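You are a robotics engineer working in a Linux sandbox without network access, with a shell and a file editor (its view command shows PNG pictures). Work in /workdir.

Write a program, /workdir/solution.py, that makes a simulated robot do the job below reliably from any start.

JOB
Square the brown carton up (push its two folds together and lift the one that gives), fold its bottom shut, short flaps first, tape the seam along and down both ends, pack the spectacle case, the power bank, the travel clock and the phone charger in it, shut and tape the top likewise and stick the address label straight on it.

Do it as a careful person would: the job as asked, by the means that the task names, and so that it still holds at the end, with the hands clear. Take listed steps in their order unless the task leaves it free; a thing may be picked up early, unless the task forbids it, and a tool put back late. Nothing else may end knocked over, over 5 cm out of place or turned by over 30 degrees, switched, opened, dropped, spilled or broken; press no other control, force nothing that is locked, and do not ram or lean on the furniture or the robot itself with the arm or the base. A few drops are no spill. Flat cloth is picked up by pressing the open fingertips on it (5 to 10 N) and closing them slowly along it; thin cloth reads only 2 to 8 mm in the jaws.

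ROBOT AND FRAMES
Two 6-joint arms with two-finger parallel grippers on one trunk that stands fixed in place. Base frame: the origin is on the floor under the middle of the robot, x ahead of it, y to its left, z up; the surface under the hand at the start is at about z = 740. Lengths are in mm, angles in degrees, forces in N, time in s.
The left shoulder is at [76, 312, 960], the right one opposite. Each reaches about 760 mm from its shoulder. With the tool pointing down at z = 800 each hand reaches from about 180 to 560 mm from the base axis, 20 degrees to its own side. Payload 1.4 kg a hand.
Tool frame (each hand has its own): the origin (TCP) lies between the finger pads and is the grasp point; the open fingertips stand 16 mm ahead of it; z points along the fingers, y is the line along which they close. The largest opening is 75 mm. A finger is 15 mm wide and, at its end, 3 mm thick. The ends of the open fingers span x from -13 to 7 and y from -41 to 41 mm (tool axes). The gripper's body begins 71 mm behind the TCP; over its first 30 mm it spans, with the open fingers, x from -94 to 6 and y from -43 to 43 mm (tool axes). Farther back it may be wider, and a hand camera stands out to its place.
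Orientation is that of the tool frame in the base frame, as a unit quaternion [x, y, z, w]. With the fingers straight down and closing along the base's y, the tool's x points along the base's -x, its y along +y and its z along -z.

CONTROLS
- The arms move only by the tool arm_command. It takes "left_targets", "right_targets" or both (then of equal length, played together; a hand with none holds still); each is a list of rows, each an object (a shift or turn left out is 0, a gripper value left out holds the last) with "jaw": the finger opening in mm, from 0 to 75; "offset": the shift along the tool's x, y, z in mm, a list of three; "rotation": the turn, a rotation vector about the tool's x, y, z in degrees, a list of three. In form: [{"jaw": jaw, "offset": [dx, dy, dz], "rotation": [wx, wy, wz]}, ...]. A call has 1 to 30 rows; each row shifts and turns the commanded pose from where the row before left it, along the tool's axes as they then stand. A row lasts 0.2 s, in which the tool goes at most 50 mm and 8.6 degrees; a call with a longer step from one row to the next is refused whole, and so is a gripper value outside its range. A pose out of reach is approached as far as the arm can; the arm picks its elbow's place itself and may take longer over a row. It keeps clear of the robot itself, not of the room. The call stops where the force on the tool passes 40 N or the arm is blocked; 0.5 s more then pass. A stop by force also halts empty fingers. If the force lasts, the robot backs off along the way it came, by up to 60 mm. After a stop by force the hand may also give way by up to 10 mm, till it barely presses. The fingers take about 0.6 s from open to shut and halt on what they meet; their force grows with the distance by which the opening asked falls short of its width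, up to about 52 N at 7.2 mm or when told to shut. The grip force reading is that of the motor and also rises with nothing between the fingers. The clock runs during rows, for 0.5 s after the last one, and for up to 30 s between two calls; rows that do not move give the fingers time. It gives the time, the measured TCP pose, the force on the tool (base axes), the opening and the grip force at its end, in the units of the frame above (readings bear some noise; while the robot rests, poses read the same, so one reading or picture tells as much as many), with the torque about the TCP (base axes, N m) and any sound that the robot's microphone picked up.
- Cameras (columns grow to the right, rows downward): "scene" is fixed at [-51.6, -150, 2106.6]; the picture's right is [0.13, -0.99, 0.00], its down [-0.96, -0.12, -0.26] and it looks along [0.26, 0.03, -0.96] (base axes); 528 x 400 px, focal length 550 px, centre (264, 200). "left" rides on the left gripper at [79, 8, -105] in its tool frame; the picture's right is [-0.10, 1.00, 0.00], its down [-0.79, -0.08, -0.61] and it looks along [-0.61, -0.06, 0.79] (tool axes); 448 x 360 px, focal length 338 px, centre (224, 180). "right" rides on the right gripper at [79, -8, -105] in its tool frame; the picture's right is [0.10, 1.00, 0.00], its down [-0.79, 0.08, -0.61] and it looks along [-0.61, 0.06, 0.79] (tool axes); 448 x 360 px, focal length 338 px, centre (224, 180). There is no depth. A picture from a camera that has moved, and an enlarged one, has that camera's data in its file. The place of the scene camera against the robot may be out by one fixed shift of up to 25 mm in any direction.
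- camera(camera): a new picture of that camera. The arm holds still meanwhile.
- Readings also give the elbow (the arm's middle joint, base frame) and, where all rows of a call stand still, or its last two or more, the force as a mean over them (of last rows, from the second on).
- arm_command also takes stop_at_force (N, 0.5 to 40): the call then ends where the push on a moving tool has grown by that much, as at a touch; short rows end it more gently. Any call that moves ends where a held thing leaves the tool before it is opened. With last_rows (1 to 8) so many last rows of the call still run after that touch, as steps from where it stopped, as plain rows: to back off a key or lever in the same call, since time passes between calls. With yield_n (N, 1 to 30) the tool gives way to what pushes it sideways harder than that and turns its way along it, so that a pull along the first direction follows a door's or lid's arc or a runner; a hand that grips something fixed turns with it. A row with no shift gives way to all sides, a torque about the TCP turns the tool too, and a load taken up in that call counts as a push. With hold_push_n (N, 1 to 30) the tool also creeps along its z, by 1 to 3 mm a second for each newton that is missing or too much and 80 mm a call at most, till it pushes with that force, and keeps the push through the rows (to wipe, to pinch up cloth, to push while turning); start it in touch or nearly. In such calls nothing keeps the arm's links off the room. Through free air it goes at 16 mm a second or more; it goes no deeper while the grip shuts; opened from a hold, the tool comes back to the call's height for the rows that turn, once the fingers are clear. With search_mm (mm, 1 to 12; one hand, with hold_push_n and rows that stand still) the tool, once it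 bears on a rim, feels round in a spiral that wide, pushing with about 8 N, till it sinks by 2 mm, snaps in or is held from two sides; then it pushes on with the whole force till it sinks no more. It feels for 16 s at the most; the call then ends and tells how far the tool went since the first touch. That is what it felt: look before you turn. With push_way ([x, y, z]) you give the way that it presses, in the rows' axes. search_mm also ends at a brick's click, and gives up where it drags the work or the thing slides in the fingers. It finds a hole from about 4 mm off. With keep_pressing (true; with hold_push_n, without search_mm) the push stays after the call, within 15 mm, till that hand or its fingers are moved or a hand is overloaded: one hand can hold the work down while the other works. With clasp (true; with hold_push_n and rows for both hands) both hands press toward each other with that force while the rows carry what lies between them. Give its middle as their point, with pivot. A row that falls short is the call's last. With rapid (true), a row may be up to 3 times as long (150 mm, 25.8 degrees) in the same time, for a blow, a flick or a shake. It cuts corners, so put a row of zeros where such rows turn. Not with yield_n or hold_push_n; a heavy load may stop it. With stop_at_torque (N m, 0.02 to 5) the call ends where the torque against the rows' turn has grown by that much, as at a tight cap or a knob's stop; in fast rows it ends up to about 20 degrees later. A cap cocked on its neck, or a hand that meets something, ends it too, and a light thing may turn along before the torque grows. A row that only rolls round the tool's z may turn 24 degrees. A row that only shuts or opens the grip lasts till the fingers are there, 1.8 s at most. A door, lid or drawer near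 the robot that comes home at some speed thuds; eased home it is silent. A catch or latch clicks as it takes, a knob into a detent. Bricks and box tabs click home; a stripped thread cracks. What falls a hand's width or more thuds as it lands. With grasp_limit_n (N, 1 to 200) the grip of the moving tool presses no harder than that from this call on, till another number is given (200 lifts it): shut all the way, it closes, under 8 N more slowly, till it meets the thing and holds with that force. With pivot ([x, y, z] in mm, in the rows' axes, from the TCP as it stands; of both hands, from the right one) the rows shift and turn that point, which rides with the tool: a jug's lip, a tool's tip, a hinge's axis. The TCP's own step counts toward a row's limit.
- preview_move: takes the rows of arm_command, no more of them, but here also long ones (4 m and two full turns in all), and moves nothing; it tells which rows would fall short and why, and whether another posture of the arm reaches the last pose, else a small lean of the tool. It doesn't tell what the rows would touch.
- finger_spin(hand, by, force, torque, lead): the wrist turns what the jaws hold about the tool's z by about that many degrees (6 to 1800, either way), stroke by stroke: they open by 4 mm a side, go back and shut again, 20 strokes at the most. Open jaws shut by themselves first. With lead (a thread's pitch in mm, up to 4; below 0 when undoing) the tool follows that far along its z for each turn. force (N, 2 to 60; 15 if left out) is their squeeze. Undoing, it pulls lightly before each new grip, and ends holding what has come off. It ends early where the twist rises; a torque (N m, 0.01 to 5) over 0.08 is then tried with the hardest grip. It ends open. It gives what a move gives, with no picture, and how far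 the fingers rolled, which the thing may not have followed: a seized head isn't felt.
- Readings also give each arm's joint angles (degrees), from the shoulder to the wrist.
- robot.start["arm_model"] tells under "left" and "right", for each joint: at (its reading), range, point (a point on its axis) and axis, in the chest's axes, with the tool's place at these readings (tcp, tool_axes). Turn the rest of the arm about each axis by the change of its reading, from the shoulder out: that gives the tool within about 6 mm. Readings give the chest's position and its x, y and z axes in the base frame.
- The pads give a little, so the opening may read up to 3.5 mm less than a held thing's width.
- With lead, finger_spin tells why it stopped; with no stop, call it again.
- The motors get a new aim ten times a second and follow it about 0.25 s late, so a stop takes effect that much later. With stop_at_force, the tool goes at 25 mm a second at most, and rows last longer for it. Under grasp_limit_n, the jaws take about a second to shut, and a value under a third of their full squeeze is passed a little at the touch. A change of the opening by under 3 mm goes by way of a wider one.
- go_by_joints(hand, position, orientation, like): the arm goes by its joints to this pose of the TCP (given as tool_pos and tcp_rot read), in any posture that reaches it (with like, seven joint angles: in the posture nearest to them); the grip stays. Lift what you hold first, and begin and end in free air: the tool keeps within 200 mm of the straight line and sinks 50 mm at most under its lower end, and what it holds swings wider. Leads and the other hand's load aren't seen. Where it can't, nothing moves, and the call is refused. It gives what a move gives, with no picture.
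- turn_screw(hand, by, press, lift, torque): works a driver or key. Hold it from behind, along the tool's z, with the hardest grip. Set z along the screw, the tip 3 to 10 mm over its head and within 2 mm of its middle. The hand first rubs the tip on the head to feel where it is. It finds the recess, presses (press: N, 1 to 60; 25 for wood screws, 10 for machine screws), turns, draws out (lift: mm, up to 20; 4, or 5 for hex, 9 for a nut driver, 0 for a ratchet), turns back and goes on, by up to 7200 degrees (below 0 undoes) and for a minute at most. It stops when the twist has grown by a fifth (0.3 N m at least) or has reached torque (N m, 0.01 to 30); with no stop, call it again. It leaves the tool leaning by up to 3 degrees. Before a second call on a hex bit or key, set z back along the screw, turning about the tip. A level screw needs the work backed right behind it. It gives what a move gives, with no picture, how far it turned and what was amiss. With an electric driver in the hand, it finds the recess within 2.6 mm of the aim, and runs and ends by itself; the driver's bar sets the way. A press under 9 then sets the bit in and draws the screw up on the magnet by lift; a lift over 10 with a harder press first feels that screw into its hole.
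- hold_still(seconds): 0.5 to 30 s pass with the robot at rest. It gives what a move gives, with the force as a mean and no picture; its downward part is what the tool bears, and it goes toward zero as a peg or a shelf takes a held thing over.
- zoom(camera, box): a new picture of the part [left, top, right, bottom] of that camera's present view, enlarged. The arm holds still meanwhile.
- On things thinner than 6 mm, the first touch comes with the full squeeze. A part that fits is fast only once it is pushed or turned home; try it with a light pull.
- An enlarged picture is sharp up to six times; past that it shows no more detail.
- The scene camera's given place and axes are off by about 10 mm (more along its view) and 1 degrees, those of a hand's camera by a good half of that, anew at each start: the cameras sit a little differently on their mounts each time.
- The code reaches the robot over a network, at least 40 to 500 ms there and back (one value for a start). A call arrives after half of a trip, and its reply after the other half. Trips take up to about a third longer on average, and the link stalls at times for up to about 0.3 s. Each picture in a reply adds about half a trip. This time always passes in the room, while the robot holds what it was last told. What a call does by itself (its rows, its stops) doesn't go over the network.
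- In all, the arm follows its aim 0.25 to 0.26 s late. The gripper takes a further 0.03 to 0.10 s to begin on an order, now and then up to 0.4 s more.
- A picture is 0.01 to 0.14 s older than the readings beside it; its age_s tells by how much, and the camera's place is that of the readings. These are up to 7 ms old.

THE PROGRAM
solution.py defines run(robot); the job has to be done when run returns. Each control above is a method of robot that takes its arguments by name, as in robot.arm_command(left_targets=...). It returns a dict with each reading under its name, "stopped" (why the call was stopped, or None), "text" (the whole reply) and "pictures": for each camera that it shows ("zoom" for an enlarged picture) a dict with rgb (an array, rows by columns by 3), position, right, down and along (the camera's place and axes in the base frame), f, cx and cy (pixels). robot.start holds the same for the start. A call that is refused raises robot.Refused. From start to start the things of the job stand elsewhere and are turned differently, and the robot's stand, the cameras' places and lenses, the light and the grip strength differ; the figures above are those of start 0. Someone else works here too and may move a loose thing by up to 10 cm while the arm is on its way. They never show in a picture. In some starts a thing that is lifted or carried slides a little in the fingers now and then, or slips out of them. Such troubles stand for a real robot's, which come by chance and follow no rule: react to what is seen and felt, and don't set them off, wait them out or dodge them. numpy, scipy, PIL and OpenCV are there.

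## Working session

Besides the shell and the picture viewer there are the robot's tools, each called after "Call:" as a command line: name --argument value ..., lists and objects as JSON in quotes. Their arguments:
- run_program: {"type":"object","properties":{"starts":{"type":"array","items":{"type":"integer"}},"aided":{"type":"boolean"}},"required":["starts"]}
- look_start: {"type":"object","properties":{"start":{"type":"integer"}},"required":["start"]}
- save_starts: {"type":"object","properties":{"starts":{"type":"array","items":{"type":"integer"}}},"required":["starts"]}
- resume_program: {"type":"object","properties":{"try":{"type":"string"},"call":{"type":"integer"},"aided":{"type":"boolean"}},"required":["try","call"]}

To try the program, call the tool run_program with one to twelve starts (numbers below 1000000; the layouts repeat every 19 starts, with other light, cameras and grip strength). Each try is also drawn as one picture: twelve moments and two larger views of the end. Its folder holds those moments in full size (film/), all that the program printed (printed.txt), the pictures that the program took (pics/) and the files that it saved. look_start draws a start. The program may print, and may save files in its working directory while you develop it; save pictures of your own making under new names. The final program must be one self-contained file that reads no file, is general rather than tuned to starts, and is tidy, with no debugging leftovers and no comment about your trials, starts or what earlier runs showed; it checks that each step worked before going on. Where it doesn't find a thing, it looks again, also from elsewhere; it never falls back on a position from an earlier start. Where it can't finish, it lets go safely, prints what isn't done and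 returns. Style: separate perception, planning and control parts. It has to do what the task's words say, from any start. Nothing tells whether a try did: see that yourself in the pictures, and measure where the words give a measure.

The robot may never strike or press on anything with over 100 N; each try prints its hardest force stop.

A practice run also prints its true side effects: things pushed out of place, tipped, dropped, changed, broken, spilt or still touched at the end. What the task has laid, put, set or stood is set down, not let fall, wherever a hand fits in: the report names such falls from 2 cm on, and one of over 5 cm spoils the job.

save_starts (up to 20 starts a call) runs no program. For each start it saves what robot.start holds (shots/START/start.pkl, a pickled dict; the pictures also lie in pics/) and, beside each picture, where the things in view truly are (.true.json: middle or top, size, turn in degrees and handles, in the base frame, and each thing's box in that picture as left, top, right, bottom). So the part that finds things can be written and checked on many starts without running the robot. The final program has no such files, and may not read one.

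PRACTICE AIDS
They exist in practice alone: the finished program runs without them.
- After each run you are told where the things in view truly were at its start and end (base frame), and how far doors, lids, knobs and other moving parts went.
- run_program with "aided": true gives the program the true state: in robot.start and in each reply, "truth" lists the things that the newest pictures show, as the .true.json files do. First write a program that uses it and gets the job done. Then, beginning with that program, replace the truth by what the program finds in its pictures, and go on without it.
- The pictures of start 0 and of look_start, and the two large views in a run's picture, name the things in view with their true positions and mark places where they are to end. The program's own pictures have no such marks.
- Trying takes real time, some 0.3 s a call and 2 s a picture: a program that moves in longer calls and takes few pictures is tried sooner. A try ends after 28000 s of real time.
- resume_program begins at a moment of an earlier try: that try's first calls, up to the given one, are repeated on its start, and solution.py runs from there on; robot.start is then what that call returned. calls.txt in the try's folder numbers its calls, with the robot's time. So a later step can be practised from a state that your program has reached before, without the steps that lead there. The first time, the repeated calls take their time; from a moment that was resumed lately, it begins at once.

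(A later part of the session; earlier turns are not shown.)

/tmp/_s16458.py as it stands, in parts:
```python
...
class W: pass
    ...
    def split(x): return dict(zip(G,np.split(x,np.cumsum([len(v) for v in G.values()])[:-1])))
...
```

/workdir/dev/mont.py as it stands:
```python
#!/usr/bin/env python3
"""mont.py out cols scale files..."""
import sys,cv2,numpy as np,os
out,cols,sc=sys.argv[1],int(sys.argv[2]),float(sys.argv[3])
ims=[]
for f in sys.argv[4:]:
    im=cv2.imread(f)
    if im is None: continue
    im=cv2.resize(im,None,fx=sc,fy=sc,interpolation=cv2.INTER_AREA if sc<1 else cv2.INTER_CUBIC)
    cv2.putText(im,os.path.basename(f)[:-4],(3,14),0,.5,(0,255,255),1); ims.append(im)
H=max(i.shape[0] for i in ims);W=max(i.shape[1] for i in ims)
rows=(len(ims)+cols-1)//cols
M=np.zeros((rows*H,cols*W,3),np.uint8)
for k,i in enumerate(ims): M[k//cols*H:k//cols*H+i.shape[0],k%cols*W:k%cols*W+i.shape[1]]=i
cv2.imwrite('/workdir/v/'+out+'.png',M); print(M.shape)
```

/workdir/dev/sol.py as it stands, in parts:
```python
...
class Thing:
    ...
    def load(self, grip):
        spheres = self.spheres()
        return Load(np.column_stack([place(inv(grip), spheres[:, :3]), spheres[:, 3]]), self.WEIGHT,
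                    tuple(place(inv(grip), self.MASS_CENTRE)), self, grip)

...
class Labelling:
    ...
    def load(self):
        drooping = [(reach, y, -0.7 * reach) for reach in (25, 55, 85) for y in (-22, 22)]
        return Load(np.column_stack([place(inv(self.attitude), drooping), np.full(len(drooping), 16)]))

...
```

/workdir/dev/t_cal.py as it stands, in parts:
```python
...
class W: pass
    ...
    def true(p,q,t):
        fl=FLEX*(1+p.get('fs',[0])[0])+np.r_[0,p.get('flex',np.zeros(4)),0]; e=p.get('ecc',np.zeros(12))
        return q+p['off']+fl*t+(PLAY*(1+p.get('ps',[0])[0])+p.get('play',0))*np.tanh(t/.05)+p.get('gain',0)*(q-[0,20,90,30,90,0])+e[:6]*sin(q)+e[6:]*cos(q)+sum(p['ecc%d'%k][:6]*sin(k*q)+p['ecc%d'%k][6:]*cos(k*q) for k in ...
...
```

```bash
cd /workdir && sed -n 75,250p src/45_finding.py; cat /tmp/w.py
```

```text
        return points, normals, sharp

    def blobs(self, height, area):
        """Where, at a height, the patches lie that are not much smaller or larger than an area."""
        _, _, stats, centres = cv2.connectedComponentsWithStats(self.mask.astype(np.uint8))
        places = self.view.at_height(centres[1:], height)
        sizes = stats[1:, cv2.CC_STAT_AREA] * (self.view.local(places)[:, 2] / self.view.focal) ** 2
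        return places[(sizes > 0.25 * area) & (sizes < 2.5 * area), :2]

    def overlap(self, solids):
        """The area of the solids' picture that has the colours, less that which has not."""
        canvas = np.zeros(self.votes.shape, np.uint8)
        for corners in solids:
            pixels = (self.view.pixels(corners) + 0.5) / self.COARSE - 0.5
            cv2.fillConvexPoly(canvas, cv2.convexHull(np.round(16 * pixels).astype(np.int32)), 1, shift=4)
        return self.votes[canvas > 0].sum()

    def offsets(self, solids):
        """How far each edge point lies outside the solids' outline in mm, and whether it faces the same way."""
        offsets, alike = np.full(len(self.points), np.inf), np.zeros(len(self.points), bool)
        for corners in solids:
            pixels = self.view.pixels(corners)
            hull = pixels[cv2.convexHull(pixels.astype(np.float32), returnPoints=False)[:, 0]]
            normals = unit((np.roll(hull, -1, axis=0) - hull) @ [[0, -1], [1, 0]])
            outside = self.points @ normals.T - (hull * normals).sum(axis=1)
            own = outside.max(axis=1)
            alike = np.where(own < offsets, (normals[outside.argmax(axis=1)] * self.normals).sum(axis=1) > 0.8, alike)
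            offsets = np.minimum(offsets, own)
        return offsets * norm(self.view.local(solids[0].mean(axis=0))) / self.view.focal, alike

    def support(self, solids):
        """Counts of the pixels on the solids' outline: those near an edge of the silhouette, and all in view."""
        inside = self.view.covered(solids)
        outline = inside & grown(~inside, 1) & ~grown(self.hidden, 6)
        return (outline & grown(self.mask, 4) & grown(~self.mask, 4)).sum(), outline.sum()

    def tally(self, solids, mask=None):
        """Counts of pixels: coloured and all within the solids' picture, then the same in a band round it."""
        inside = self.view.covered(solids)
        band = grown(inside, 9) & ~grown(inside, 2)
        return [(part & ~self.hidden & kind).sum() for part in (inside, band)
                for kind in (self.mask if mask is None else mask, True)]


def outline_quality(silhouettes, solids):
    """The share of the solids' outline in view along which the silhouettes have an edge."""
    supported, length = np.sum([silhouette.support(solids) for silhouette in silhouettes], axis=0)
    return supported / (length + 30)


def match_quality(silhouettes, solids):
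    """1 where the solids just cover coloured patches with sharp edges, 0 or less where they have nothing to do with them."""
    coloured, inside, spilt, band = np.sum([silhouette.tally(solids) for silhouette in silhouettes], axis=0)
    sharp = np.concatenate([one.sharp[np.abs(one.offsets(solids)[0]) < 6] for one in silhouettes])
    return (coloured / (inside + 100) - spilt / (band + 20)) * min(sharp.sum() / (0.6 * len(sharp) + 5), 1)


def fit_outline(silhouettes, solids_for, start, spread, scales=(8, 5, 3, 2, 1.5, 1.5)):
    """The values, near a start, for which the outline of the solids lies on the silhouettes' edges."""
    def residuals(values):
        solids = solids_for(values)
        offsets, alike = map(np.concatenate, zip(*[silhouette.offsets(solids) for silhouette in silhouettes]))
        return offsets, 0.1 * alike
    return robust_fit(residuals, vec(*start), vec(*spread), scales)


def setting_quality(silhouettes, solids, colours):
    """1 where a good part of what lies round the solids has certain colours."""
    _, _, coloured, band = np.sum([one.tally(solids, one.view.coloured(colours)) for one in silhouettes], axis=0)
    return min(coloured / (0.2 * band + 1), 1)


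def find_thing(thing, views, behind=(), where=None, doubt=30):
    """The pose of a thing and how well it matches. `where` tells the places at which it may be, and `doubt` how
    far its pose as known so far may be out if it has not been moved."""
    silhouettes = [Silhouette(view, thing.colours, behind) for view in views]
    main = thing.parts[0]
    spots = np.vstack([silhouette.blobs(TABLE + main[:, 2].mean(), np.ptp(main, axis=0)[:2].prod())
                       for silhouette in silhouettes])
    spots = [spot for number, spot in enumerate(spots)
             if (where is None or where(spot)) and not (norm(spots[:number] - spot, axis=1) < 8).any()]

    def pose_for(values):
        return on_table(*values) @ shift(*-main.mean(axis=0)[:2])

    def solids_for(values):
        return thing.solids(pose_for(values))

    def seeing(values):
        return [one for one in silhouettes if max(one.view.shows(part).mean() for part in solids_for(values)) > 0.25]

    def fitted(start, spread):
        values = fit_outline(seeing(start), solids_for, start, (spread,) * 3)
        quality = match_quality(seeing(start), solids_for(values))
        return values, quality * (setting_quality(seeing(start), solids_for(values), thing.SET_IN) if thing.SET_IN else 1)

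    matches = [(None, 0.0)]
    known = None if thing.pose is None else vec(*thing.solids()[0].mean(axis=0)[:2], heading(thing.pose))
    if known is not None and seeing(known):
        values, quality = fitted(known, doubt)
        matches.append((pose_for(values), quality * (1.2 if abs(values[2] - known[2]) < 15 else 1)))
    nearly_square = thing.size[0] < 1.3 * thing.size[1] and thing.symmetry > 90
    for spot in spots:
        witnesses = seeing((*spot, 0))
        start = max((vec(*spot, yaw) for yaw in range(-thing.symmetry // 2, thing.symmetry // 2, 10)),
                    key=lambda values: sum(one.overlap(solids_for(values)) for one in witnesses))
        for turned in filter(seeing, [start, start + (0, 0, 90)][:1 + nearly_square]):
            values, quality = fitted(turned, 30)
            if all(any((view.covered([part]) & ~view.hidden).sum() > 300 for view in views) for part in solids_for(values)):
                matches.append((pose_for(values), quality))
    return max(matches, key=lambda match: match[1])


def find_carton(expected, views, loose=(), roam=60):
    """The carton near where it is expected, and how well it matches. `loose` gives the spread of further values:
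    the angle between its walls, then those of its flaps."""
    silhouettes = [Silhouette(view, ('card', 'orange')) for view in views]
    start = vec(expected.x, expected.y, expected.yaw, expected.corner, *expected.flaps)

    def carton_for(values):
        x, y, yaw, corner, *flaps = np.r_[values, start[len(values):]]
        return replace(expected, x=x, y=y, yaw=yaw, corner=corner, flaps=tuple(flaps))

    shape = carton_for((0, 0, 0)).solids()

    def mismatch(values):
        solids = [place(shift(*values[:2]) @ rz(values[2]), corners) for corners in shape]
        return -sum(silhouette.overlap(solids) for silhouette in silhouettes)

    rough, _ = descend(mismatch, start[:3], vec(roam, roam, roam / 5), 250, np.random.default_rng(0))
    results = []
    for first in (start[:3], rough):
        values = fit_outline(silhouettes, lambda values: carton_for(values).solids(),
                             np.r_[first, start[3:3 + len(loose)]], (30, 30, 10, *loose), (14, 10, 7, 5, 3, 2, 1.5, 1.5))
        results.append((carton_for(values), outline_quality(silhouettes, carton_for(values).solids())))
    return max(results, key=lambda result: result[1])


def taped_share(views, carton):
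    """The share of the seam in view that is yellower than the card beside it."""
    points = place(carton.top, [[(x, y, 0) for x in (-7, 7, -48, 48)] for y in np.linspace(-0.45, 0.45, 20) * LENGTH])
    seen, taped = np.zeros(len(points), bool), np.zeros(len(points), bool)
    for view in views:
        tint = tints(sampled(cv2.blur(view.rgb, (3, 3)), view.pixels(points)))
        yellow, shown = tint[..., 0] - tint[..., 1], view.shows(points).all(axis=1)
        seen |= shown
        taped |= shown & (yellow[:, :2].max(axis=1) - yellow[:, 2:].mean(axis=1) > 0.2)
    return taped.sum() / max(seen.sum(), 1)


def seen_share(views, corners, colours):
    """The largest share of a solid's picture that one of the views shows in certain colours."""
    colours = (*colours, *TINGED.get(colours[0], ()))
    parts = [(view, view.covered([corners])) for view in views]
    return max((filled(view.coloured(colours) & part) & ~view.hidden).sum() / (part.sum() + 100) for view, part in parts)


class TableTop:
    """Where the table top is, as a convex outline round the places at which it was seen."""

    def __init__(self, views, back):
        grid = table_grid()
        votes = sum((sampled(view.coloured(('table',)).astype(np.float32), view.pixels(grid)) - 0.6)
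                    * view.shows(grid) for view in views)
        seen = grown(~grown(votes <= 0, 3), 3) & (grid[..., 0] < back)
        self.outline = cv2.convexHull(grid[seen][:, :2].astype(np.float32))
        self.back = back

    def room(self, points):
        """How far the outermost of some points is inside the table's edge."""
        return min(cv2.pointPolygonTest(self.outline, (float(x), float(y)), True) for x, y, *_ in points)

    def may_hold(self, spot):
        return self.room([(min(spot[0], self.back - 100), spot[1])]) > -25 and spot[0] < self.back + 150


import glob
runs=sys.argv[1:]
for run in runs:
    f=sorted(glob.glob(f'runs/{run}/k_*_survey.pkl'))
    if not f: continue
    try: (views,leaf),truth=sol._load(f[0])
    except Exception as e: print(run,e); continue
    s=-np.sign(leaf.pose[1,1]); leaf=Box(leaf.pose@shift(0,s*(240-leaf.half[1])),vec(leaf.half[0],240,2))
    table=TableTop(views,leaf.pose[0,3]+20)
    things=goods()[:3]+[Feeder(),goods()[3]]; o=[]
    for th in things[:3]:
        t=truth.get(th.name)
        if t: th.pose=on_table(*t['centre'][:2],t['yaw']+90)
    for th in things[3:]:
        behind=[leaf.corners()]+[b.corners() for x in things if x is not th and x.pose is not None for b in x.boxes()]
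        t=truth[th.name]; c=np.array(t['centre'][:2])
        p1,q1=find_thing(th,views,behind,lambda s:table.may_hold(s) and norm(s-c)<50)
        p2,q2=find_thing(th,views,behind,lambda s:table.may_hold(s) and norm(s-c)>70)
        o.append(f"{th.name[-7:]} true {q1:.2f} false {q2:.2f} {'' if p2 is None else p2[:2,3].round()}")
        th.pose=on_table(*c,t['yaw']+90)
    print(run,*o,flush=True)
```

```bash
cd /workdir && grep -n "^class \|^def " src/55_movements.py; sed -n '/^class Taping/,/^class Packing/p' src/55_movements.py; sed -n 1,30p src/55_movements.py; cat src/30_things.py | sed -n 1,100p
```

```text
1:def tip_aim(frame, point, attitude, jaw=None, force=(0, 0, 0)):
6:def aside(side):
11:def shortfall(value, wanted):
16:def item_grip(item, quarters, tilt=0.0, roll=0.0, offset=0.0):
21:class Squaring:
62:class Tumble:
112:class Folding:
179:class ShortFolding(Folding):
198:class LongFolding(Folding):
226:def holding_down(carton, tilt):
232:def gun_grip(tilt, roll=0.0, turned=False):
238:class Taping:
298:class Slot:
306:class Packing:
334:class Labelling:
368:def pressing_on(label_pose, x, tilt, lean):
class Taping:
    """The roller's way up the right wall, along the seam and down the left wall.

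    The soft arm cannot press on an edge without slipping off it, so the roller rounds each edge as its push fades.
    """

    SETTINGS = dict(tilt=(4, 5), last_lean=(82, 6), drift=(5, 5),
                    x=(-55, 8), y=(10, 35), yaw=(-68, 25), pitch=(-30, 12), roll=(25, 35))
    GRIP = gun_grip(4, turned=True)
    STANDING = ry(90) @ rx(180)         # the gun with its roller down and the roll to the right
    EDGE = LENGTH / 2 + CARD
    WALL, TOP, LOW = EDGE + Gun.ROLLER_RADIUS, Gun.ROLLER_RADIUS, -45.0     # places of the roller's axis

    def __init__(self, carton, tilt, last_lean, drift, x, y, yaw, pitch, roll):
        self.frame, self.grip, self.last_lean = carton.top, gun_grip(tilt, turned=True), last_lean
        self.drift = drift      # away from the robot at the left wall, where the wrist comes close to the deck
        self.pinned_at, self.pinning_attitude = (x, y), rz(yaw) @ ry(pitch) @ rz(roll) @ DOWN

    def aim(self, y, z, lean, along_seam=0.0, down=0.0):
        x = np.interp(y, (25, self.WALL, self.WALL + 4), (0, self.drift, self.drift + 7))
        gun = self.frame @ shift(x, y, z) @ rx(-lean) @ self.STANDING @ shift(*-Gun.ROLLER)
        roller = tuple(place(inv(self.grip), Gun.ROLLER))
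        return Aim(gun @ self.grip, None, along(self.frame, 0, along_seam, -down), roller)

    def approach(self):
        return [self.aim(-self.WALL - off, self.LOW, -35) for off in (70, 12)]

    def up_the_wall(self):
        return [self.aim(-self.WALL, z, -35, push)
                for z, push in ((self.LOW, 0), (self.LOW, 6), (-34, 5.5), (-15, 4.5), (-5, 3), (-2, 0.5))]

    def onto_the_top(self):
        return [self.aim(2 - self.WALL, self.TOP + 2, -22), self.aim(9 - self.EDGE, self.TOP + 6, -12)]

    def first_half(self):
        """As far as is needed for the strip to keep the flaps shut."""
        return [self.aim(y, self.TOP, lean, 0.6, 5.5) for y, lean in ((15 - self.EDGE, -12), (25, -15))]

    def second_half(self):
        return [self.aim(self.EDGE - 22, self.TOP, 50, down=5.5)]

    def off_the_top(self):
        return [self.aim(self.EDGE - 9, self.TOP, 55, down=3), self.aim(self.EDGE - 3, self.TOP, 76),
                self.aim(self.WALL + 1, -5, self.last_lean), self.aim(self.WALL + 1, -16, self.last_lean)]

    def down_the_wall(self):
        return [self.aim(self.WALL, z, self.last_lean, -4.5) for z in (-19, -38, self.LOW - 10)]

    def parting(self):
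        """Draws the gun off the left wall till the tape parts."""
        return [self.aim(self.WALL + off, self.LOW - 10, lean)
                for off, lean in ((4, self.last_lean), (12, 60), (50, 40), (100, 20), (125, 10))]

    def pinning(self):
        """The left fingertips' way, over the right arm, down onto the near flap, to keep the carton from sliding."""
        return [tip_aim(self.frame, (*self.pinned_at, up), self.pinning_attitude, 0, -force * UP)
                for up, force in ((35, 0), (2, 0), (0, 13))]


@dataclass
class Slot:
    """An item's place in the carton, and how the hand has to grip it and lean to fit in with it."""
    place: tuple
    offset: float
    tilt: float = 0.0
    roll: float = 0.0


class Packing:
def tip_aim(frame, point, attitude, jaw=None, force=(0, 0, 0)):
    """An aim with the fingertips at a point. The point, the attitude and the force are given in a frame."""
    return Aim(frame @ shift(*point) @ attitude @ shift(*-TIP), jaw, along(frame, *force))


def aside(side):
    """Where a hand is out of the way, up and out to its own side."""
    return Aim(shift(270, 380 * side, 1020) @ ry(-15) @ DOWN, 0)


def shortfall(value, wanted):
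    """A cost for a clearance in mm that is less than wanted."""
    return max(wanted - value, 0) ** 2 / 12


def item_grip(item, quarters, tilt=0.0, roll=0.0, offset=0.0):
    """The tool's pose in an item's frame for a grip across it, with the fingertips just clear of the table."""
    return rz(90 * quarters) @ shift(offset, 0, 21.5 + item.size[2] / 10 + 0.45 * abs(roll)) @ rx(roll) @ ry(tilt) @ DOWN


class Squaring:
    """The left fingertips stop the carton's left fold while the right ones lift the other and carry it over.

    As it begins to open, both slide it away from the robot by `slide`, or its flaps would catch under the deck.
    """

    FOLD = (LENGTH + WIDTH) / 2
    ANGLES, FORCES = (0, 5, 12, 19, 28, 40, 60, 75, 90), (15, 15, 15, 14, 11, 8, 4, 3, 3)

    def __init__(self, carton, slide, x, left_tilt, left_late_tilt, left_lean, right_tilt, right_lean):
# ======================================================================================================
# MODELS OF THE THINGS
# ======================================================================================================

def rounded_block(length, width, low, high, radius, bevel=0.0, centre=(0, 0)):
    """The corners of a block with rounded upright edges and a bevelled top and bottom."""
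    angles = np.arange(0, 360, 22.5) + 11.25
    rim = np.column_stack([cos(angles), sin(angles)])
    core = np.sign(rim) * (vec(length, width) / 2 - radius) + centre
    layers = {(low, bevel), (low + bevel, 0), (high - bevel, 0), (high, bevel)}
    return np.vstack([np.column_stack([core + (radius - inset) * 1.01 * rim, np.full(len(rim), z)])
                      for z, inset in layers])


class Thing:
    """A rigid thing on the table. Its frame is on the table top, with x along its length."""

    WEIGHT, MASS_CENTRE = 1.0, (0, 0, 0)
    SET_IN = ()         # the colours that must be seen round it

    def __init__(self, name, colours, parts, symmetry=180):
        self.name, self.colours, self.parts, self.symmetry = name, colours, parts, symmetry
        self.pose = None
        self.low, self.high = np.vstack(parts).min(axis=0), np.vstack(parts).max(axis=0)
        self.size = self.high - self.low
        self.width, self.jaw = self.size[1], OPEN       # where it is gripped, and the opening for that

    def spheres(self):
        radius = self.size[2] / 2
        x, y = self.size[:2] / 2 - radius
        return np.array([(a, b, radius, radius) for a in np.linspace(-x, x, int(x / 15) + 2) for b in (-y, y)])

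    def load(self, grip):
        spheres = self.spheres()
        return Load(np.column_stack([place(inv(grip), spheres[:, :3]), spheres[:, 3]]), self.WEIGHT,
                    tuple(place(inv(grip), self.MASS_CENTRE)), self, grip)

    def solids(self, pose=None):
        return [place(self.pose if pose is None else pose, part) for part in self.parts]

    def boxes(self, pose=None):
        return [Box((self.pose if pose is None else pose) @ shift(*(part.min(axis=0) + part.max(axis=0)) / 2),
                    np.ptp(part, axis=0) / 2) for part in self.parts]


def on_table(x, y, yaw=0.0):
    return shift(x, y, TABLE) @ rz(yaw)


def goods():
    """The things to pack, in the order in which they go in."""
    return [Thing('spectacle case', ('wine',), [rounded_block(135, 52, 0, 34, 18, 7)]),
            Thing('power bank', ('blue',), [rounded_block(92, 52, 0, 23, 6, 2)]),
            Thing('travel clock', ('green',), [rounded_block(54, 54, 0, 26, 8, 2)], 90),
            Thing('phone charger', ('white', 'grey'), [rounded_block(48, 42, 0, 28, 5, 2)])]


class Feeder(Thing):
    """The label feeder, known by the white label that lies on it. Its frame is under the middle of the label."""

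    LABEL = vec(114, 76, 75)    # the label's length and width, and its height over the table
    SET_IN = ('black',)

    def __init__(self):
        super().__init__('address label', ('white', 'grey'), self.label_at(self.LABEL[2]).parts)

    @classmethod
    def label_at(cls, height):
        """The label by itself, lying flat at a height over the table."""
        return Thing('label', ('white', 'grey'), [rounded_block(*cls.LABEL[:2], height - 0.5, height, 2)])

    def boxes(self, pose=None):
        pose = self.pose if pose is None else pose
        return [Box(pose @ shift(26, 0, 37), vec(60, 60, 38)), *super().boxes(pose)]


class Gun(Thing):
    """The tape gun, which lies on its side. Its frame is under the roller, with x from the handle to the roller."""

    MIDDLE = 29.0       # the height of its middle plane as it lies
    ROLLER, ROLLER_RADIUS = vec(1, 4, MIDDLE), 12.0
    JAW = 56.0
    ROLL = (-106, 60)
    WEIGHT, MASS_CENTRE = 3.7, (-125, 48, MIDDLE)
    SPHERES = vec(0, 0, MIDDLE, 0) + ([(0, 0, z, 13) for z in (-15, 0, 15)] + [(-35, 15, 0, 26), (-160, 65, -20, 15)]
                                      + [(-106 + 27 * cos(a), 60 + 27 * sin(a), 0, 32) for a in range(0, 360, 60)]
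                                      + [(x, 30, 0, 17) for x in range(-170, -296, -22)])

    def __init__(self):
        hub = rounded_block(74, 74, 55, 56, 37, centre=self.ROLL)
        handle = place(shift(-230, 29.5) @ rz(2.2), rounded_block(130, 24, 13, 45, 5, 4))
        super().__init__('tape gun', ('red',), [hub, handle], 360)
        self.width, self.jaw = 24.0, self.JAW

    def spheres(self):
        return self.SPHERES

    def boxes(self, pose=None):
        pose = self.pose if pose is None else pose
        roll = [Box(pose @ shift(*self.ROLL, 28) @ rz(angle), vec(52, 22, 28)) for angle in range(0, 180, 45)]
```

```bash
cd /workdir && ls shots | head -30; ls shots/0; ls runs | tail -30
```

```text
0
1
10
11
12
13
14
15
16
17
18
2
3
4
5
6
7
8
9
pics
start.pkl
099_start4
100_start2
100_start3
100_start4
100_start5
100_start6
100_start7
101_start10
101_start11
101_start13
101_start14
101_start15
101_start3
101_start8
101_start9
102_start10
102_start13
102_start8
103_start8
104_start10
104_start13
104_start8
105_start10
105_start15
105_start16
105_start17
105_start18
105_start2
105_start3
105_start8
```

```bash
cd /workdir && python3 - <<'EOF'
import json,glob
for s in range(19):
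    T={}
    for f in glob.glob(f'shots/{s}/pics/*.true.json'):
        d=json.load(open(f))
        things=d if isinstance(d,list) else d.get('things',d)
        for t in things: T[t['name']]=t
    if s==0: print(list(T), T['carton leaflet'])
    c=lambda n: T[n].get('centre',T[n].get('middle',T[n].get('top')))
    L=c('carton leaflet')
    print(s,[round(v) for v in L[:2]],*[f"{n.split()[-1]}({c(n)[0]-L[0]:.0f},{c(n)[1]-L[1]:.0f})" for n in T if n not in('carton leaflet',)])
EOF
```

```text
['spectacle case', 'brown carton inside', 'power bank', 'travel clock', 'phone charger', 'address label', 'brown carton left wall', 'brown carton back wall', 'brown carton front top flap', 'brown carton left top flap', 'brown carton back top flap', 'brown carton left bottom flap', 'brown carton front bottom flap', 'brown carton back bottom flap', 'carton leaflet', 'label feeder'] {'name': 'carton leaflet', 'centre': [569.0, -210.0, 883.0], 'size': [420.0, 145.0, 287.0], 'yaw': -90.0, 'tilt': 0, 'foot_top_z': [740.0, 1027.0]}
0 [569, -210] case(-223,418) inside(-343,93) bank(-263,278) clock(-141,289) charger(-46,440) label(-39,304) wall(-302,132) wall(-286,-52) flap(-210,105) flap(-217,140) flap(-197,-44) flap(-386,125) flap(-387,90) flap(-374,-60) feeder(-13,301)
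1 [668, -310] case(-270,451) inside(-273,65) bank(-345,317) clock(-205,272) charger(-168,445) label(-58,330) flap(-313,100) flap(-317,65) wall(-228,100) flap(-317,-85) flap(-143,100) wall(-228,-85) flap(-139,65) flap(-139,-85) feeder(-32,330)Traceback (most recent call last):
  File "<stdin>", line 10, in <module>
  File "<stdin>", line 9, in <lambda>
KeyError: 'carton leaflet'
```

View /workdir/shots/17/pics/000_scene.png

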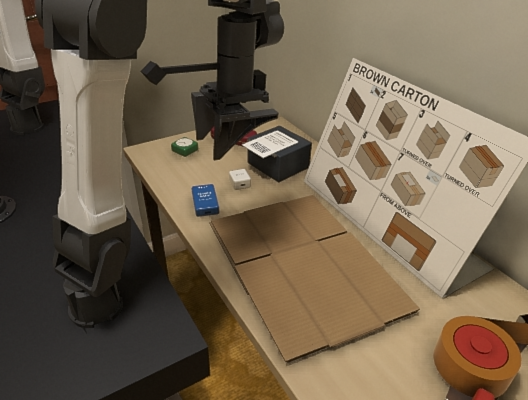

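```bash
cd /workdir && python3 - <<'EOF'
import json,glob
for s in range(19):
    T={}
    for f in glob.glob(f'shots/{s}/pics/*.true.json'):
        d=json.load(open(f))
        things=d if isinstance(d,list) else d.get('things',d)
        for t in things: T[t['name']]=t
    c=lambda n: T[n]['centre']
    if 'carton leaflet' not in T: continue
    L=c('carton leaflet')
    print(s,[round(v) for v in L[:2]],*[f"{n.split()[-1]}({c(n)[0]-L[0]:.0f},{c(n)[1]-L[1]:.0f})" for n in sorted(T) if 'carton' not in n and 'feeder' not in n])
EOF
ls runs/105_start17 | head -50; cat dev/harness.py | head -120
```

```text
0 [569, -210] label(-39,304) charger(-46,440) bank(-263,278) case(-223,418) clock(-141,289)
1 [668, -310] label(-58,330) charger(-168,445) bank(-345,317) case(-270,451) clock(-205,272)
3 [705, -270] label(-22,311) charger(-148,271) bank(-128,461) case(-278,361) clock(-239,207)
4 [598, -236] label(-9,303) charger(11,427) bank(-299,230) case(-170,388) clock(-180,201)
6 [669, -210] label(-59,330) charger(-209,224) bank(-368,245) gun(-191,-333) case(-326,415) clock(-225,309)
7 [568, -260] label(-58,330) charger(-283,481) bank(-350,366) gun(-190,-333) case(-145,461) clock(-147,245)
8 [569, -210] label(-59,330) charger(-175,475) bank(-336,230) case(-312,323) clock(-92,457)
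9 [569, -210] label(-59,330) charger(-72,453) bank(-206,255) case(-350,404) clock(-189,430)
10 [564, -310] label(-43,370) charger(-124,474) bank(-293,293) case(-281,456) clock(-135,258)
11 [561, -260] label(-51,397) charger(-207,435) bank(-164,302) case(-296,334) clock(-217,555)
12 [718, -260] label(-58,330) charger(-147,374) bank(-273,284) case(-349,433) clock(-172,478)
13 [668, -260] label(-60,390) charger(-165,422) bank(-309,259) case(-291,405) clock(-176,265)
14 [563, -166] label(-91,316) charger(-197,426) bank(-320,293) case(-319,489) clock(-220,300)
15 [568, -310] label(-58,330) charger(-168,463) bank(-315,238) case(-283,443) clock(-168,229)
16 [568, -260] label(-58,330) charger(-167,426) bank(-352,311) case(-280,492) clock(-57,441)
18 [559, -191] label(-24,406) charger(-178,537) bank(-295,286) case(-291,505) clock(-170,310)
calls.txt
film
film.png
k_0074_spot.pkl
k_0074_survey.pkl
k_0079_spot.pkl
k_0087_spot.pkl
k_0099_spot.pkl
k_0105_spot.pkl
k_0128_carton.pkl
k_0132_carton.pkl
k_0158_carton.pkl
k_0170_carton.pkl
k_0182_carton.pkl
k_0200_carton.pkl
k_0219_carton.pkl
k_0223_spot.pkl
k_0232_spot.pkl
k_0248_carton.pkl
k_0251_spot.pkl
k_0254_spot.pkl
k_0257_spot.pkl
k_0260_spot.pkl
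k_0272_spot.pkl
k_0275_spot.pkl
k_0286_spot.pkl
log.txt
pics
printed.txt
solution.py
state_1.pkl
state_2.pkl
state_3.pkl
state_4.pkl
state_5.pkl
state_6.pkl
state_7.pkl
state_8.pkl

# ---- development harness (not part of the final file) ----
import os, pickle, time, sys, traceback, hashlib, json, io
np.set_printoptions(precision=1, suppress=True, linewidth=200)
cv2.setNumThreads(1)
CFG = __CFG__
class _H: n = 0; truth = {}; log = None; last = None; t0 = time.time(); k = 0
def _f(a): return '%.1f' % a if isinstance(a, (float, np.floating)) else '{' + ' '.join(f'{k}={_f(v)}' for k, v in a.items()) + '}' if isinstance(a, dict) else str(a)
def leads(tracks, batch, reply):
    m = re.search(r'in row (\d+)', reply['stopped'] or ''); row = batch[int(m[1]) - 1 if m else -1]; o = []
    for h in tracks:
        d = apart(h.tool(row[h][0]), h.tool(h.read))
        if d[0] > 95 or m: o += ['lead', h.name[0], '%.0f/%.0f' % d, np.round(row[h][0] - h.read).astype(int)]
    return o
def dbg(*a, echo=False):
    if not a: return
    print('#', _H.n, *map(_f, a), file=_H.log, flush=True)
    if echo: print('<%d %s>' % (_H.n, str(a[1])[:60]), end=' ')
class _P(pickle.Pickler):
    def persistent_id(s, o):
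        if isinstance(o, _Spy): return '@robot'
        if callable(o) and 'patch.<locals>' in getattr(o, '__qualname__', ''): return '@robot'
        if isinstance(o, type) and globals().get(o.__name__) is o and o.__module__ == __name__: return o.__name__
class _U(pickle.Unpickler):
    def persistent_load(s, k): return getattr(_H, 'spy', None) if k == '@robot' else globals()[k]
def _dump(o, f):
    with open(f, 'wb') as g: _P(g).dump(o)
def _load(f): return _U(open(f, 'rb')).load()
def keep(name, data):
    _H.k += 1; _dump((data, _H.truth), f'k_{_H.n:04d}_{name}.pkl')
def _key(r): return hashlib.md5(repr([round(r['clock'], 0) * 0, r['left_joint angles'], r['right_joint angles']]).encode()).hexdigest()[:12]
def T(name): return _H.truth.get(name)
def tr(*names):
    o = []
    for k, t in _H.truth.items():
        if 'now' in t and abs(t['now']) > 2.5 and not names: o.append(''.join(w[0] for w in k.split()) + ':%.0f' % t['now'] + '?' * (t['n'] < _H.n))
        if k in names or (k == 'brown carton' and not names): o.append('%s %d,%d,%d y%d t%d' % (k[-6:], *t['centre'], t['yaw'], t['tilt']) + '?' * (t['n'] < _H.n))
    return ' '.join(sorted(o))
def vs_truth(th, pose):
    t = T(th.name) or T('red ' + th.name)
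    if pose is None: return 'none'
    p = place(pose, (-141.5, 51, 0) if 'gun' in th.name else (0, 0, 0))[:2]; o = '%.0f,%.0f/%.0f' % (*p, heading(pose))
    return o + (' err %.1f,%.1f/%.1f' % (*(p - t['centre'][:2]), wrap(heading(pose) - t['yaw'] - 90 * ('gun' not in th.name), th.symmetry)) if t else '')
def carton_vs_truth(c):
    o = '%.0f,%.0f/%.1f c%.1f f%s' % (c.x, c.y, c.yaw, c.corner, np.round(c.flaps).astype(int)); t = T('brown carton')
    if not t: return o
    e = min((c.wall(k)[0][:3, 3] - t['centre'] for k in (0, 1)), key=norm)
    return o + ' err %s | %s' % (e, tr())
class _Spy:
    def __init__(s, r): s._r = r; s.start = r.start; s.Refused = r.Refused; s._see(r.start)
    def _see(s, r):
        for t in r.get('truth') or []: _H.truth[t['name'].replace('brown carton ', '')] = dict(t, n=_H.n)
        if 'left_tool_pos' in r: _H.last = r
    def __getattr__(s, name):
        def call(**kw):
            try: r = getattr(s._r, name)(**kw)
            except s.Refused as e: dbg('REFUSED', name, e); raise
            _H.n += 1; s._see(r)
            ex = ' | '.join(l for l in r['text'].split('\n') if not l.startswith(('left_', 'right_', 'chest', 'clock', 'left joints', 'right joints', 'stops so far')))
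            if name not in ('camera', 'zoom', 'preview_move'): print(_H.n, name[:3], ' '.join(f"{h[0]}{np.round(r[h+'_tool_pos']).astype(int).tolist()} w{r[h+'_width']:.0f}".replace(', ', ',') for h in ('left', 'right') if h + '_targets' in kw or kw.get('hand') == h), tr(), '!! ' + ex if ex else '', file=_H.log, flush=True)
            return r
        return call
def run(robot):
    _H.log = open('log.txt', 'w'); _H.spy = spy = _Spy(robot); first = 0
    if robot.start['clock'] > 0:
        f = CFG.get('state') or f'/workdir/states/{_key(robot.start)}.pkl'
        job, first, _H.n, _H.truth = _load(f); spy._see(robot.start); job.driver._take(robot.start); first = CFG.get('first', first)
    else: job = Job(spy)
    if 'patch' in globals(): patch(job)
    for k, (name, step) in list(enumerate(job.steps()))[first:CFG.get('stop')]:
        dbg('STEP', k, name)
        try: job.attempt(step, CFG.get('tries', 3))
        except Exception as e:
            dbg(traceback.format_exc()); print('FAIL', k, name, _H.n, repr(e)[:200]); break
        job.driver.wait(0.5)
        _dump((job, k + 1, _H.n, _H.truth), f'/workdir/states/{_key(_H.last)}.pkl'); _dump((job, k + 1, _H.n, _H.truth), f'state_{k + 1}.pkl')
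        print(f'{k + 1}@{_H.n}', end=' '); dbg('DONE', k, 'clock', _H.last['clock'], 'real', time.time() - _H.t0, 'cpu', time.process_time())
    print('real', round(time.time() - _H.t0), 'cpu', round(time.process_time()))
def explain(P, paths, ignore=(), touching=(), alone=False):
    o = []; J = {}; W = {}
    for arm, aims in paths.items():
        J[arm] = q = arm.solve(np.array([a.pose for a in aims])); W[arm] = w = max(arm.width if a.jaw is None else a.jaw for a in aims)
        l = q + arm.effort_for(q, [a.force for a in aims], aims[0].at) / STIFFNESS
        for tag, z in (('', q), ('*', l)):
            m = np.minimum(z - arm.offsets - JOINT_RANGE[0], JOINT_RANGE[1] - z + arm.offsets); i, j = np.unravel_index(m.argmin(), m.shape)
            if m.min() < 5 and (not tag or np.abs(l - q)[i].max() > 1): o.append(f'{arm.name[0]}{i}{tag}J{j + 1}={z[i, j]:.0f}')
        for n in P.obstacles:
            if n in ignore: continue
            g = P.room_gap(arm, l if n == 'robot' else q, w, set(P.obstacles) - {n}, touching)
            if g.min() < 7:
                c, r = arm.spheres(q[g.argmin()], w); s = np.abs(np.min([b.distance(c) - r for b in P.obstacles[n]], 0) - g.min()).argmin()
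                o.append(f'{arm.name[0]}{g.argmin()}s{s}:{n[-7:]}={g.min():.0f}')
    if not alone:
        a = next(iter(paths)); b = P.other(a); g = P.arm_gap(a, J[a], W[a], J.get(b), W.get(b))
        if g.min() < 8: o.append(f'arms{g.argmin()}={g.min():.0f}')
    C = {a: a.commands_for(J[a], a.effort_for(J[a], [m.force for m in paths[a]], paths[a][0].at)) for a in paths}
    for a in paths:
        c, r = a.spheres(C[a], W[a], as_read=True)
        for k, b in enumerate(ROBOT_BODY):
            g = b.distance(c[..., :-3, :]) - r[:-3]; i, j = np.unravel_index(g.argmin(), g.shape)
            if g.min() < 16: o.append(f'G{k}{a.name[0]}{i}s{j - len(r)}={g.min():.0f}')
    if len(C) == 2:
        g = sphere_gaps(*[x for a in C for x in a.spheres(C[a], W[a], as_read=True)])
        if g.min() < 12: o.append(f'Garms{g.argmin()}={g.min():.0f}')
    return ' '.join(o)
class _C(float): pass
_best = Planner.best
def _best2(P, paths_for, settings, penalty=None, **k):
    ch, c = _best(P, paths_for, settings, penalty, **k); c = _C(c); c.why = explain(P, paths_for(**ch), **k) + (' pen%.1f' % penalty(**ch) if penalty else ''); return ch, c
Planner.best = _best2
_f0 = _f
def _f(a): return '%.1f %s' % (a, a.why) if isinstance(a, _C) else _f0(a)
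def snap(job, name):
    job.driver.wait(0.5); _dump((job, 0, _H.n, _H.truth), f'/workdir/states/{name}.pkl'); print(name, '@', _H.n)
def zoom_at(job, camera, point, half, name):
    p = job.driver.robot.camera(camera=camera)['pictures'][camera]; d = np.array(point) - p['position']; z = d @ p['along']
    u, v, h = p['cx'] + p['f'] * (d @ p['right']) / z, p['cy'] + p['f'] * (d @ p['down']) / z, p['f'] * half / z
    H, W = np.shape(p['rgb'])[:2]; box = [int(max(u - h, 0)), int(max(v - .8 * h, 0)), int(min(u + h, W)), int(min(v + .8 * h, H))]
    cv2.imwrite(f'z_{name}.png', np.array(job.driver.robot.zoom(camera=camera, box=box)['pictures']['zoom']['rgb'], np.uint8)[..., ::-1])
_route = Planner.route
```

```bash
cd /workdir && dev/g 105 17 'table|gun|SETBACK|station|stopped|!!' 230 | tail -40; ls runs/105_start17/film; ls runs/105_start17/pics | tail -12
```

```text
# 74 table [[260. -780.]] [[650. 440.]]
# 74 spot tape gun 0.9 478,-607/21 err -10.2,5.2/-1.6
# 74 station (403, -134, 1.5) -152
# 96 gun shift {tilt=-0.8 roll=-0.1 last_roll=-1.8 x=-15.5 y=-59.3 turned=-8.8} 3.9 pen0.0
# 99 spot tape gun 1.0 474,-613/21 err -14.1,-1.4/-1.8
# 105 spot tape gun 0.9 474,-613/21 err -14.2,-1.4/-1.6
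116 arm l[305,190,836] w74 r[401,-725,822] w58 carton 438,-206,742 y-98 t0 !! stopped in row 2 (right hand): the force on the tool passed its limit at 40 N (the readings are from after the stop); the commanded pose is now the meas
# 116 SETBACK stopped in row 2 (right hand): the force on the tool passed its limit at 40 N (the readings are from after the stop); the commanded pose is now the measured one | square_up:2126 see_carton:1840 look:1782 travel:1771
119 go_ l[305,190,836] w74 carton 438,-206,742 y-98 t0 !! stopped (right hand): the force on the tool passed its limit at 40 N (the readings are from after the stop); the commanded pose is now the measured one
121 arm l[308,186,838] w74 r[414,-731,854] w75 carton 438,-206,742 y-98 t0 !! stopped in row 3 (right hand): the force on the tool passed its limit at 40 N (the readings are from after the stop); the commanded pose is now the meas
# 121 SETBACK stopped in row 3 (right hand): the force on the tool passed its limit at 40 N (the readings are from after the stop); the commanded pose is now the measured one | recover:1991 see_carton:1840 look:1782 travel:1771
# 220 gun shift {tilt=-4.7 roll=-0.0 last_roll=-0.3 x=0.4 y=18.5 turned=7.7} 0.4 pen0.0
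# 223 spot tape gun 1.0 449,-661/13 err -16.7,-1.2/-1.4
# 232 spot tape gun 0.9 449,-662/13 err -16.6,-1.9/-1.5
239 arm r[417,-710,789] w23 bbf:53 carton 333,-136,866 y-93 t90 fbf:53 lw:92 !! stopped in row 2 (right hand): the held thing left the tool; the commanded pose is now the measured one
# 239 SETBACK stopped in row 2 (right hand): the held thing left the tool; the commanded pose is now the measured one | <lambda>:2568 tape:2356 ready_gun:2277 shift_gun:2257
240 arm l[314,59,1143] w75 r[415,-710,787] w22 bbf:53 carton 333,-136,866 y-93 t90 fbf:53 lw:92 !! stopped in row 1 (right hand): the held thing left the tool; the commanded pose is now the measured one
# 240 SETBACK stopped in row 1 (right hand): the held thing left the tool; the commanded pose is now the measured one | recover:1985 withdraw:1973 move:1699 play:1685
# 248 gun shift {tilt=-0.2 roll=-0.4 last_roll=-0.0 x=1.1 y=18.5 turned=8.0} 0.3 pen0.0
# 251 spot tape gun 0.9 453,-652/6 err -15.0,-3.3/-2.0
# 254 spot tape gun 0.9 458,-646/10 err -10.2,2.5/2.0
# 254 gun shift {tilt=2.8 roll=-0.2 last_roll=-1.5 x=-5.5 y=27.3 turned=21.7} 0.4 pen0.0
# 257 spot tape gun 0.7 439,-645/6 err -28.5,4.1/-1.8
# 260 spot tape gun 0.9 459,-646/7 err -9.2,3.0/-1.4
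# 260 gun shift {tilt=2.8 roll=-1.3 last_roll=-0.9 x=-14.9 y=10.6 turned=16.0} 0.3 pen0.0
# 272 spot tape gun 0.9 466,-655/15 err -9.1,3.4/-1.8
# 272 gun shift {tilt=-4.2 roll=-2.4 last_roll=0.3 x=-5.2 y=19.8 turned=10.3} 0.4 pen0.0
# 275 spot tape gun 1.0 457,-659/17 err -18.0,-0.8/-0.5
# 286 spot tape gun 0.8 461,-653/38 err -9.0,1.8/-1.8
# 286 SETBACK the tape gun could not be gripped | <lambda>:2568 tape:2356 ready_gun:2277 shift_gun:2256
<run_path>.Setback: the tape gun could not be gripped
00_0s.png
01_26s.png
02_54s.png
03_88s.png
04_116s.png
05_150s.png
06_190s.png
07_242s.png
08_321s.png
09_404s.png
10_530s.png
11_652s.png
296_right.json
296_right.png
299_right.json
299_right.png
302_right.json
302_right.png
315_right.json
315_right.png
318_right.json
318_right.png
329_right.json
329_right.png
```

```bash
cd /workdir && dev/g 105 15 'table|gun|SETBACK|station|stopped' 230 | tail -30; for r in 100_start2 100_start3 100_start4 100_start5 100_start6 100_start7 101_start9 101_start10 101_start11 101_start13 101_start14 105_start16 105_start18 105_start8; do echo $r $(grep -h ' table \[' runs/$r/log.txt | cut -c1-70) $(grep -h -m1 "cal " runs/$r/log.txt | grep -o "'centre': [^]]*") $(grep -h -m1 'spot tape gun' runs/$r/log.txt); done
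```

```text
# 72 table [[150. -680.]] [[560. 300.]]
# 72 spot tape gun 0.1 284,202/-89 err -93.9,844.9/-94.3
# 96 spot tape gun 0.8 379,-640/4 err 0.6,3.3/-0.7
# 96 station (388, -144, 1.5) -158
# 135 gun shift {tilt=-11.4 roll=-15.1 last_roll=2.4 x=116.5 y=68.1 turned=14.0} 84.6 r4J6=119 r4s31: things=-9 pen15.4
# 135 SETBACK the right arm cannot take the pose that is needed [from: ] [to: r0s8: things=-17] | ready_gun:2277 shift_gun:2256 pick_up:1964 hover:1862
# 140 gun shift {tilt=2.2 roll=-14.5 last_roll=-1.8 x=122.7 y=82.6 turned=20.5} 78.3 r4s31: things=-8 pen12.3
# 140 SETBACK the right arm cannot take the pose that is needed [from: ] [to: r0s8: things=-17] | ready_gun:2277 shift_gun:2256 pick_up:1964 hover:1862
# 145 gun shift {tilt=19.0 roll=-13.6 last_roll=-7.8 x=118.0 y=87.0 turned=22.9} 90.5 r0s8: things=-9 pen14.7
# 145 SETBACK the right arm cannot take the pose that is needed [from: r0J4=84] [to: r0s8: things=-18] | ready_gun:2277 shift_gun:2256 pick_up:1964 hover:1862
100_start2 # 73 table [[ 160. -780.]] [[560. 370.]] # 73 spot tape gun 0.8 380,-543/3 err 2.3,-0.5/-1.6
100_start3 # 74 table [[ 320. -830.]] [[700. 370.]] # 74 spot tape gun 0.9 518,-637/27 err -4.5,5.1/-0.7
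100_start4 # 77 table [[ 220. -760.]] [[590. 320.]] # 77 spot tape gun 0.8 458,-576/-9 err 1.8,1.7/-1.6
100_start5 # 75 table [[ 260. -810.]] [[650. 320.]] # 75 spot tape gun 0.8 534,-600/-2 err -4.2,2.8/-1.5
100_start6 # 76 table [[ 270. -790.]] [[660. 360.]] # 76 spot tape gun 0.8 480,-543/6 err 1.7,0.4/0.9
100_start7 # 76 table [[ 160. -830.]] [[560. 340.]] # 76 spot tape gun 0.8 381,-592/5 err 2.8,1.0/0.4
101_start9 # 74 table [[ 170. -790.]] [[560. 370.]] # 74 spot tape gun 0.9 382,-544/7 err 3.8,-1.1/1.8
101_start10 # 77 table [[ 160. -690.]] [[550. 310.]] # 77 spot tape gun 0.8 438,-650/-15 err -8.5,16.6/-2.4
101_start11 # 72 table [[ 170. -640.]] [[550. 370.]] # 72 spot tape gun 0.8 399,-576/-10 err -2.7,2.5/0.7
101_start13 # 75 table [[ 260. -770.]] [[670. 350.]] # 75 spot tape gun 0.8 556,-569/7 err -2.1,6.8/-0.8
101_start14 # 73 table [[ 170. -670.]] [[550. 410.]] # 73 spot tape gun 0.9 408,-472/3 err -2.2,2.7/-2.1
105_start16 # 74 table [[ 150. -810.]] [[560. 340.]] # 74 spot tape gun 0.9 374,-598/4 err -3.6,-4.7/-1.3
105_start18 # 72 table [[ 150. -730.]] [[550. 410.]] # 72 spot tape gun 0.9 360,-507/9 err -0.2,2.8/-1.4
105_start8 # 73 table [[ 150. -780.]] [[560. 380.]] # 73 spot tape gun 0.8 380,-539/3 err 1.6,3.7/-1.5
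```

```bash
cd /workdir && ls runs/105_start17/pics | grep png | tr '\n' ' ' | cut -c1-1500; grep -m1 " cal " runs/105_start17/log.txt | cut -c1-200; python3 dev/mont.py a 3 0.9 runs/105_start17/film/04_116s.png runs/105_start17/film/06_190s.png runs/105_start17/film/07_242s.png runs/105_start17/film/08_321s.png runs/105_start17/film/09_404s.png runs/105_start17/film/11_652s.png
```

```text
000_left.png 000_right.png 000_scene.png 006_left.png 007_right.png 011_left.png 012_right.png 016_left.png 017_right.png 021_left.png 022_right.png 026_left.png 027_right.png 031_left.png 032_right.png 036_left.png 037_right.png 041_left.png 042_right.png 046_left.png 047_right.png 051_left.png 052_right.png 059_left.png 060_right.png 067_left.png 068_right.png 072_left.png 073_right.png 076_left.png 077_right.png 081_left.png 082_right.png 086_left.png 087_right.png 091_left.png 092_right.png 099_left.png 108_left.png 122_right.png 129_right.png 154_left.png 155_right.png 158_left.png 159_right.png 188_left.png 189_right.png 203_left.png 204_right.png 217_left.png 218_right.png 237_left.png 238_right.png 258_left.png 259_right.png 263_right.png 273_right.png 288_left.png 289_right.png 293_right.png 296_right.png 299_right.png 302_right.png 315_right.png 318_right.png 329_right.png 
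# 48 cal 3912 0.25 [ 635.4 -218.8  877.8] [163.1 203.4   2. ] [-9.3  0.   3.7] {name=carton leaflet centre=[662.0, -267.0, 883.0] size=[420.0, 145.0, 287.0] yaw=-90.0 tilt=0 foot_top_z=[740.0, 1027.0]
(720, 1728, 3)
```

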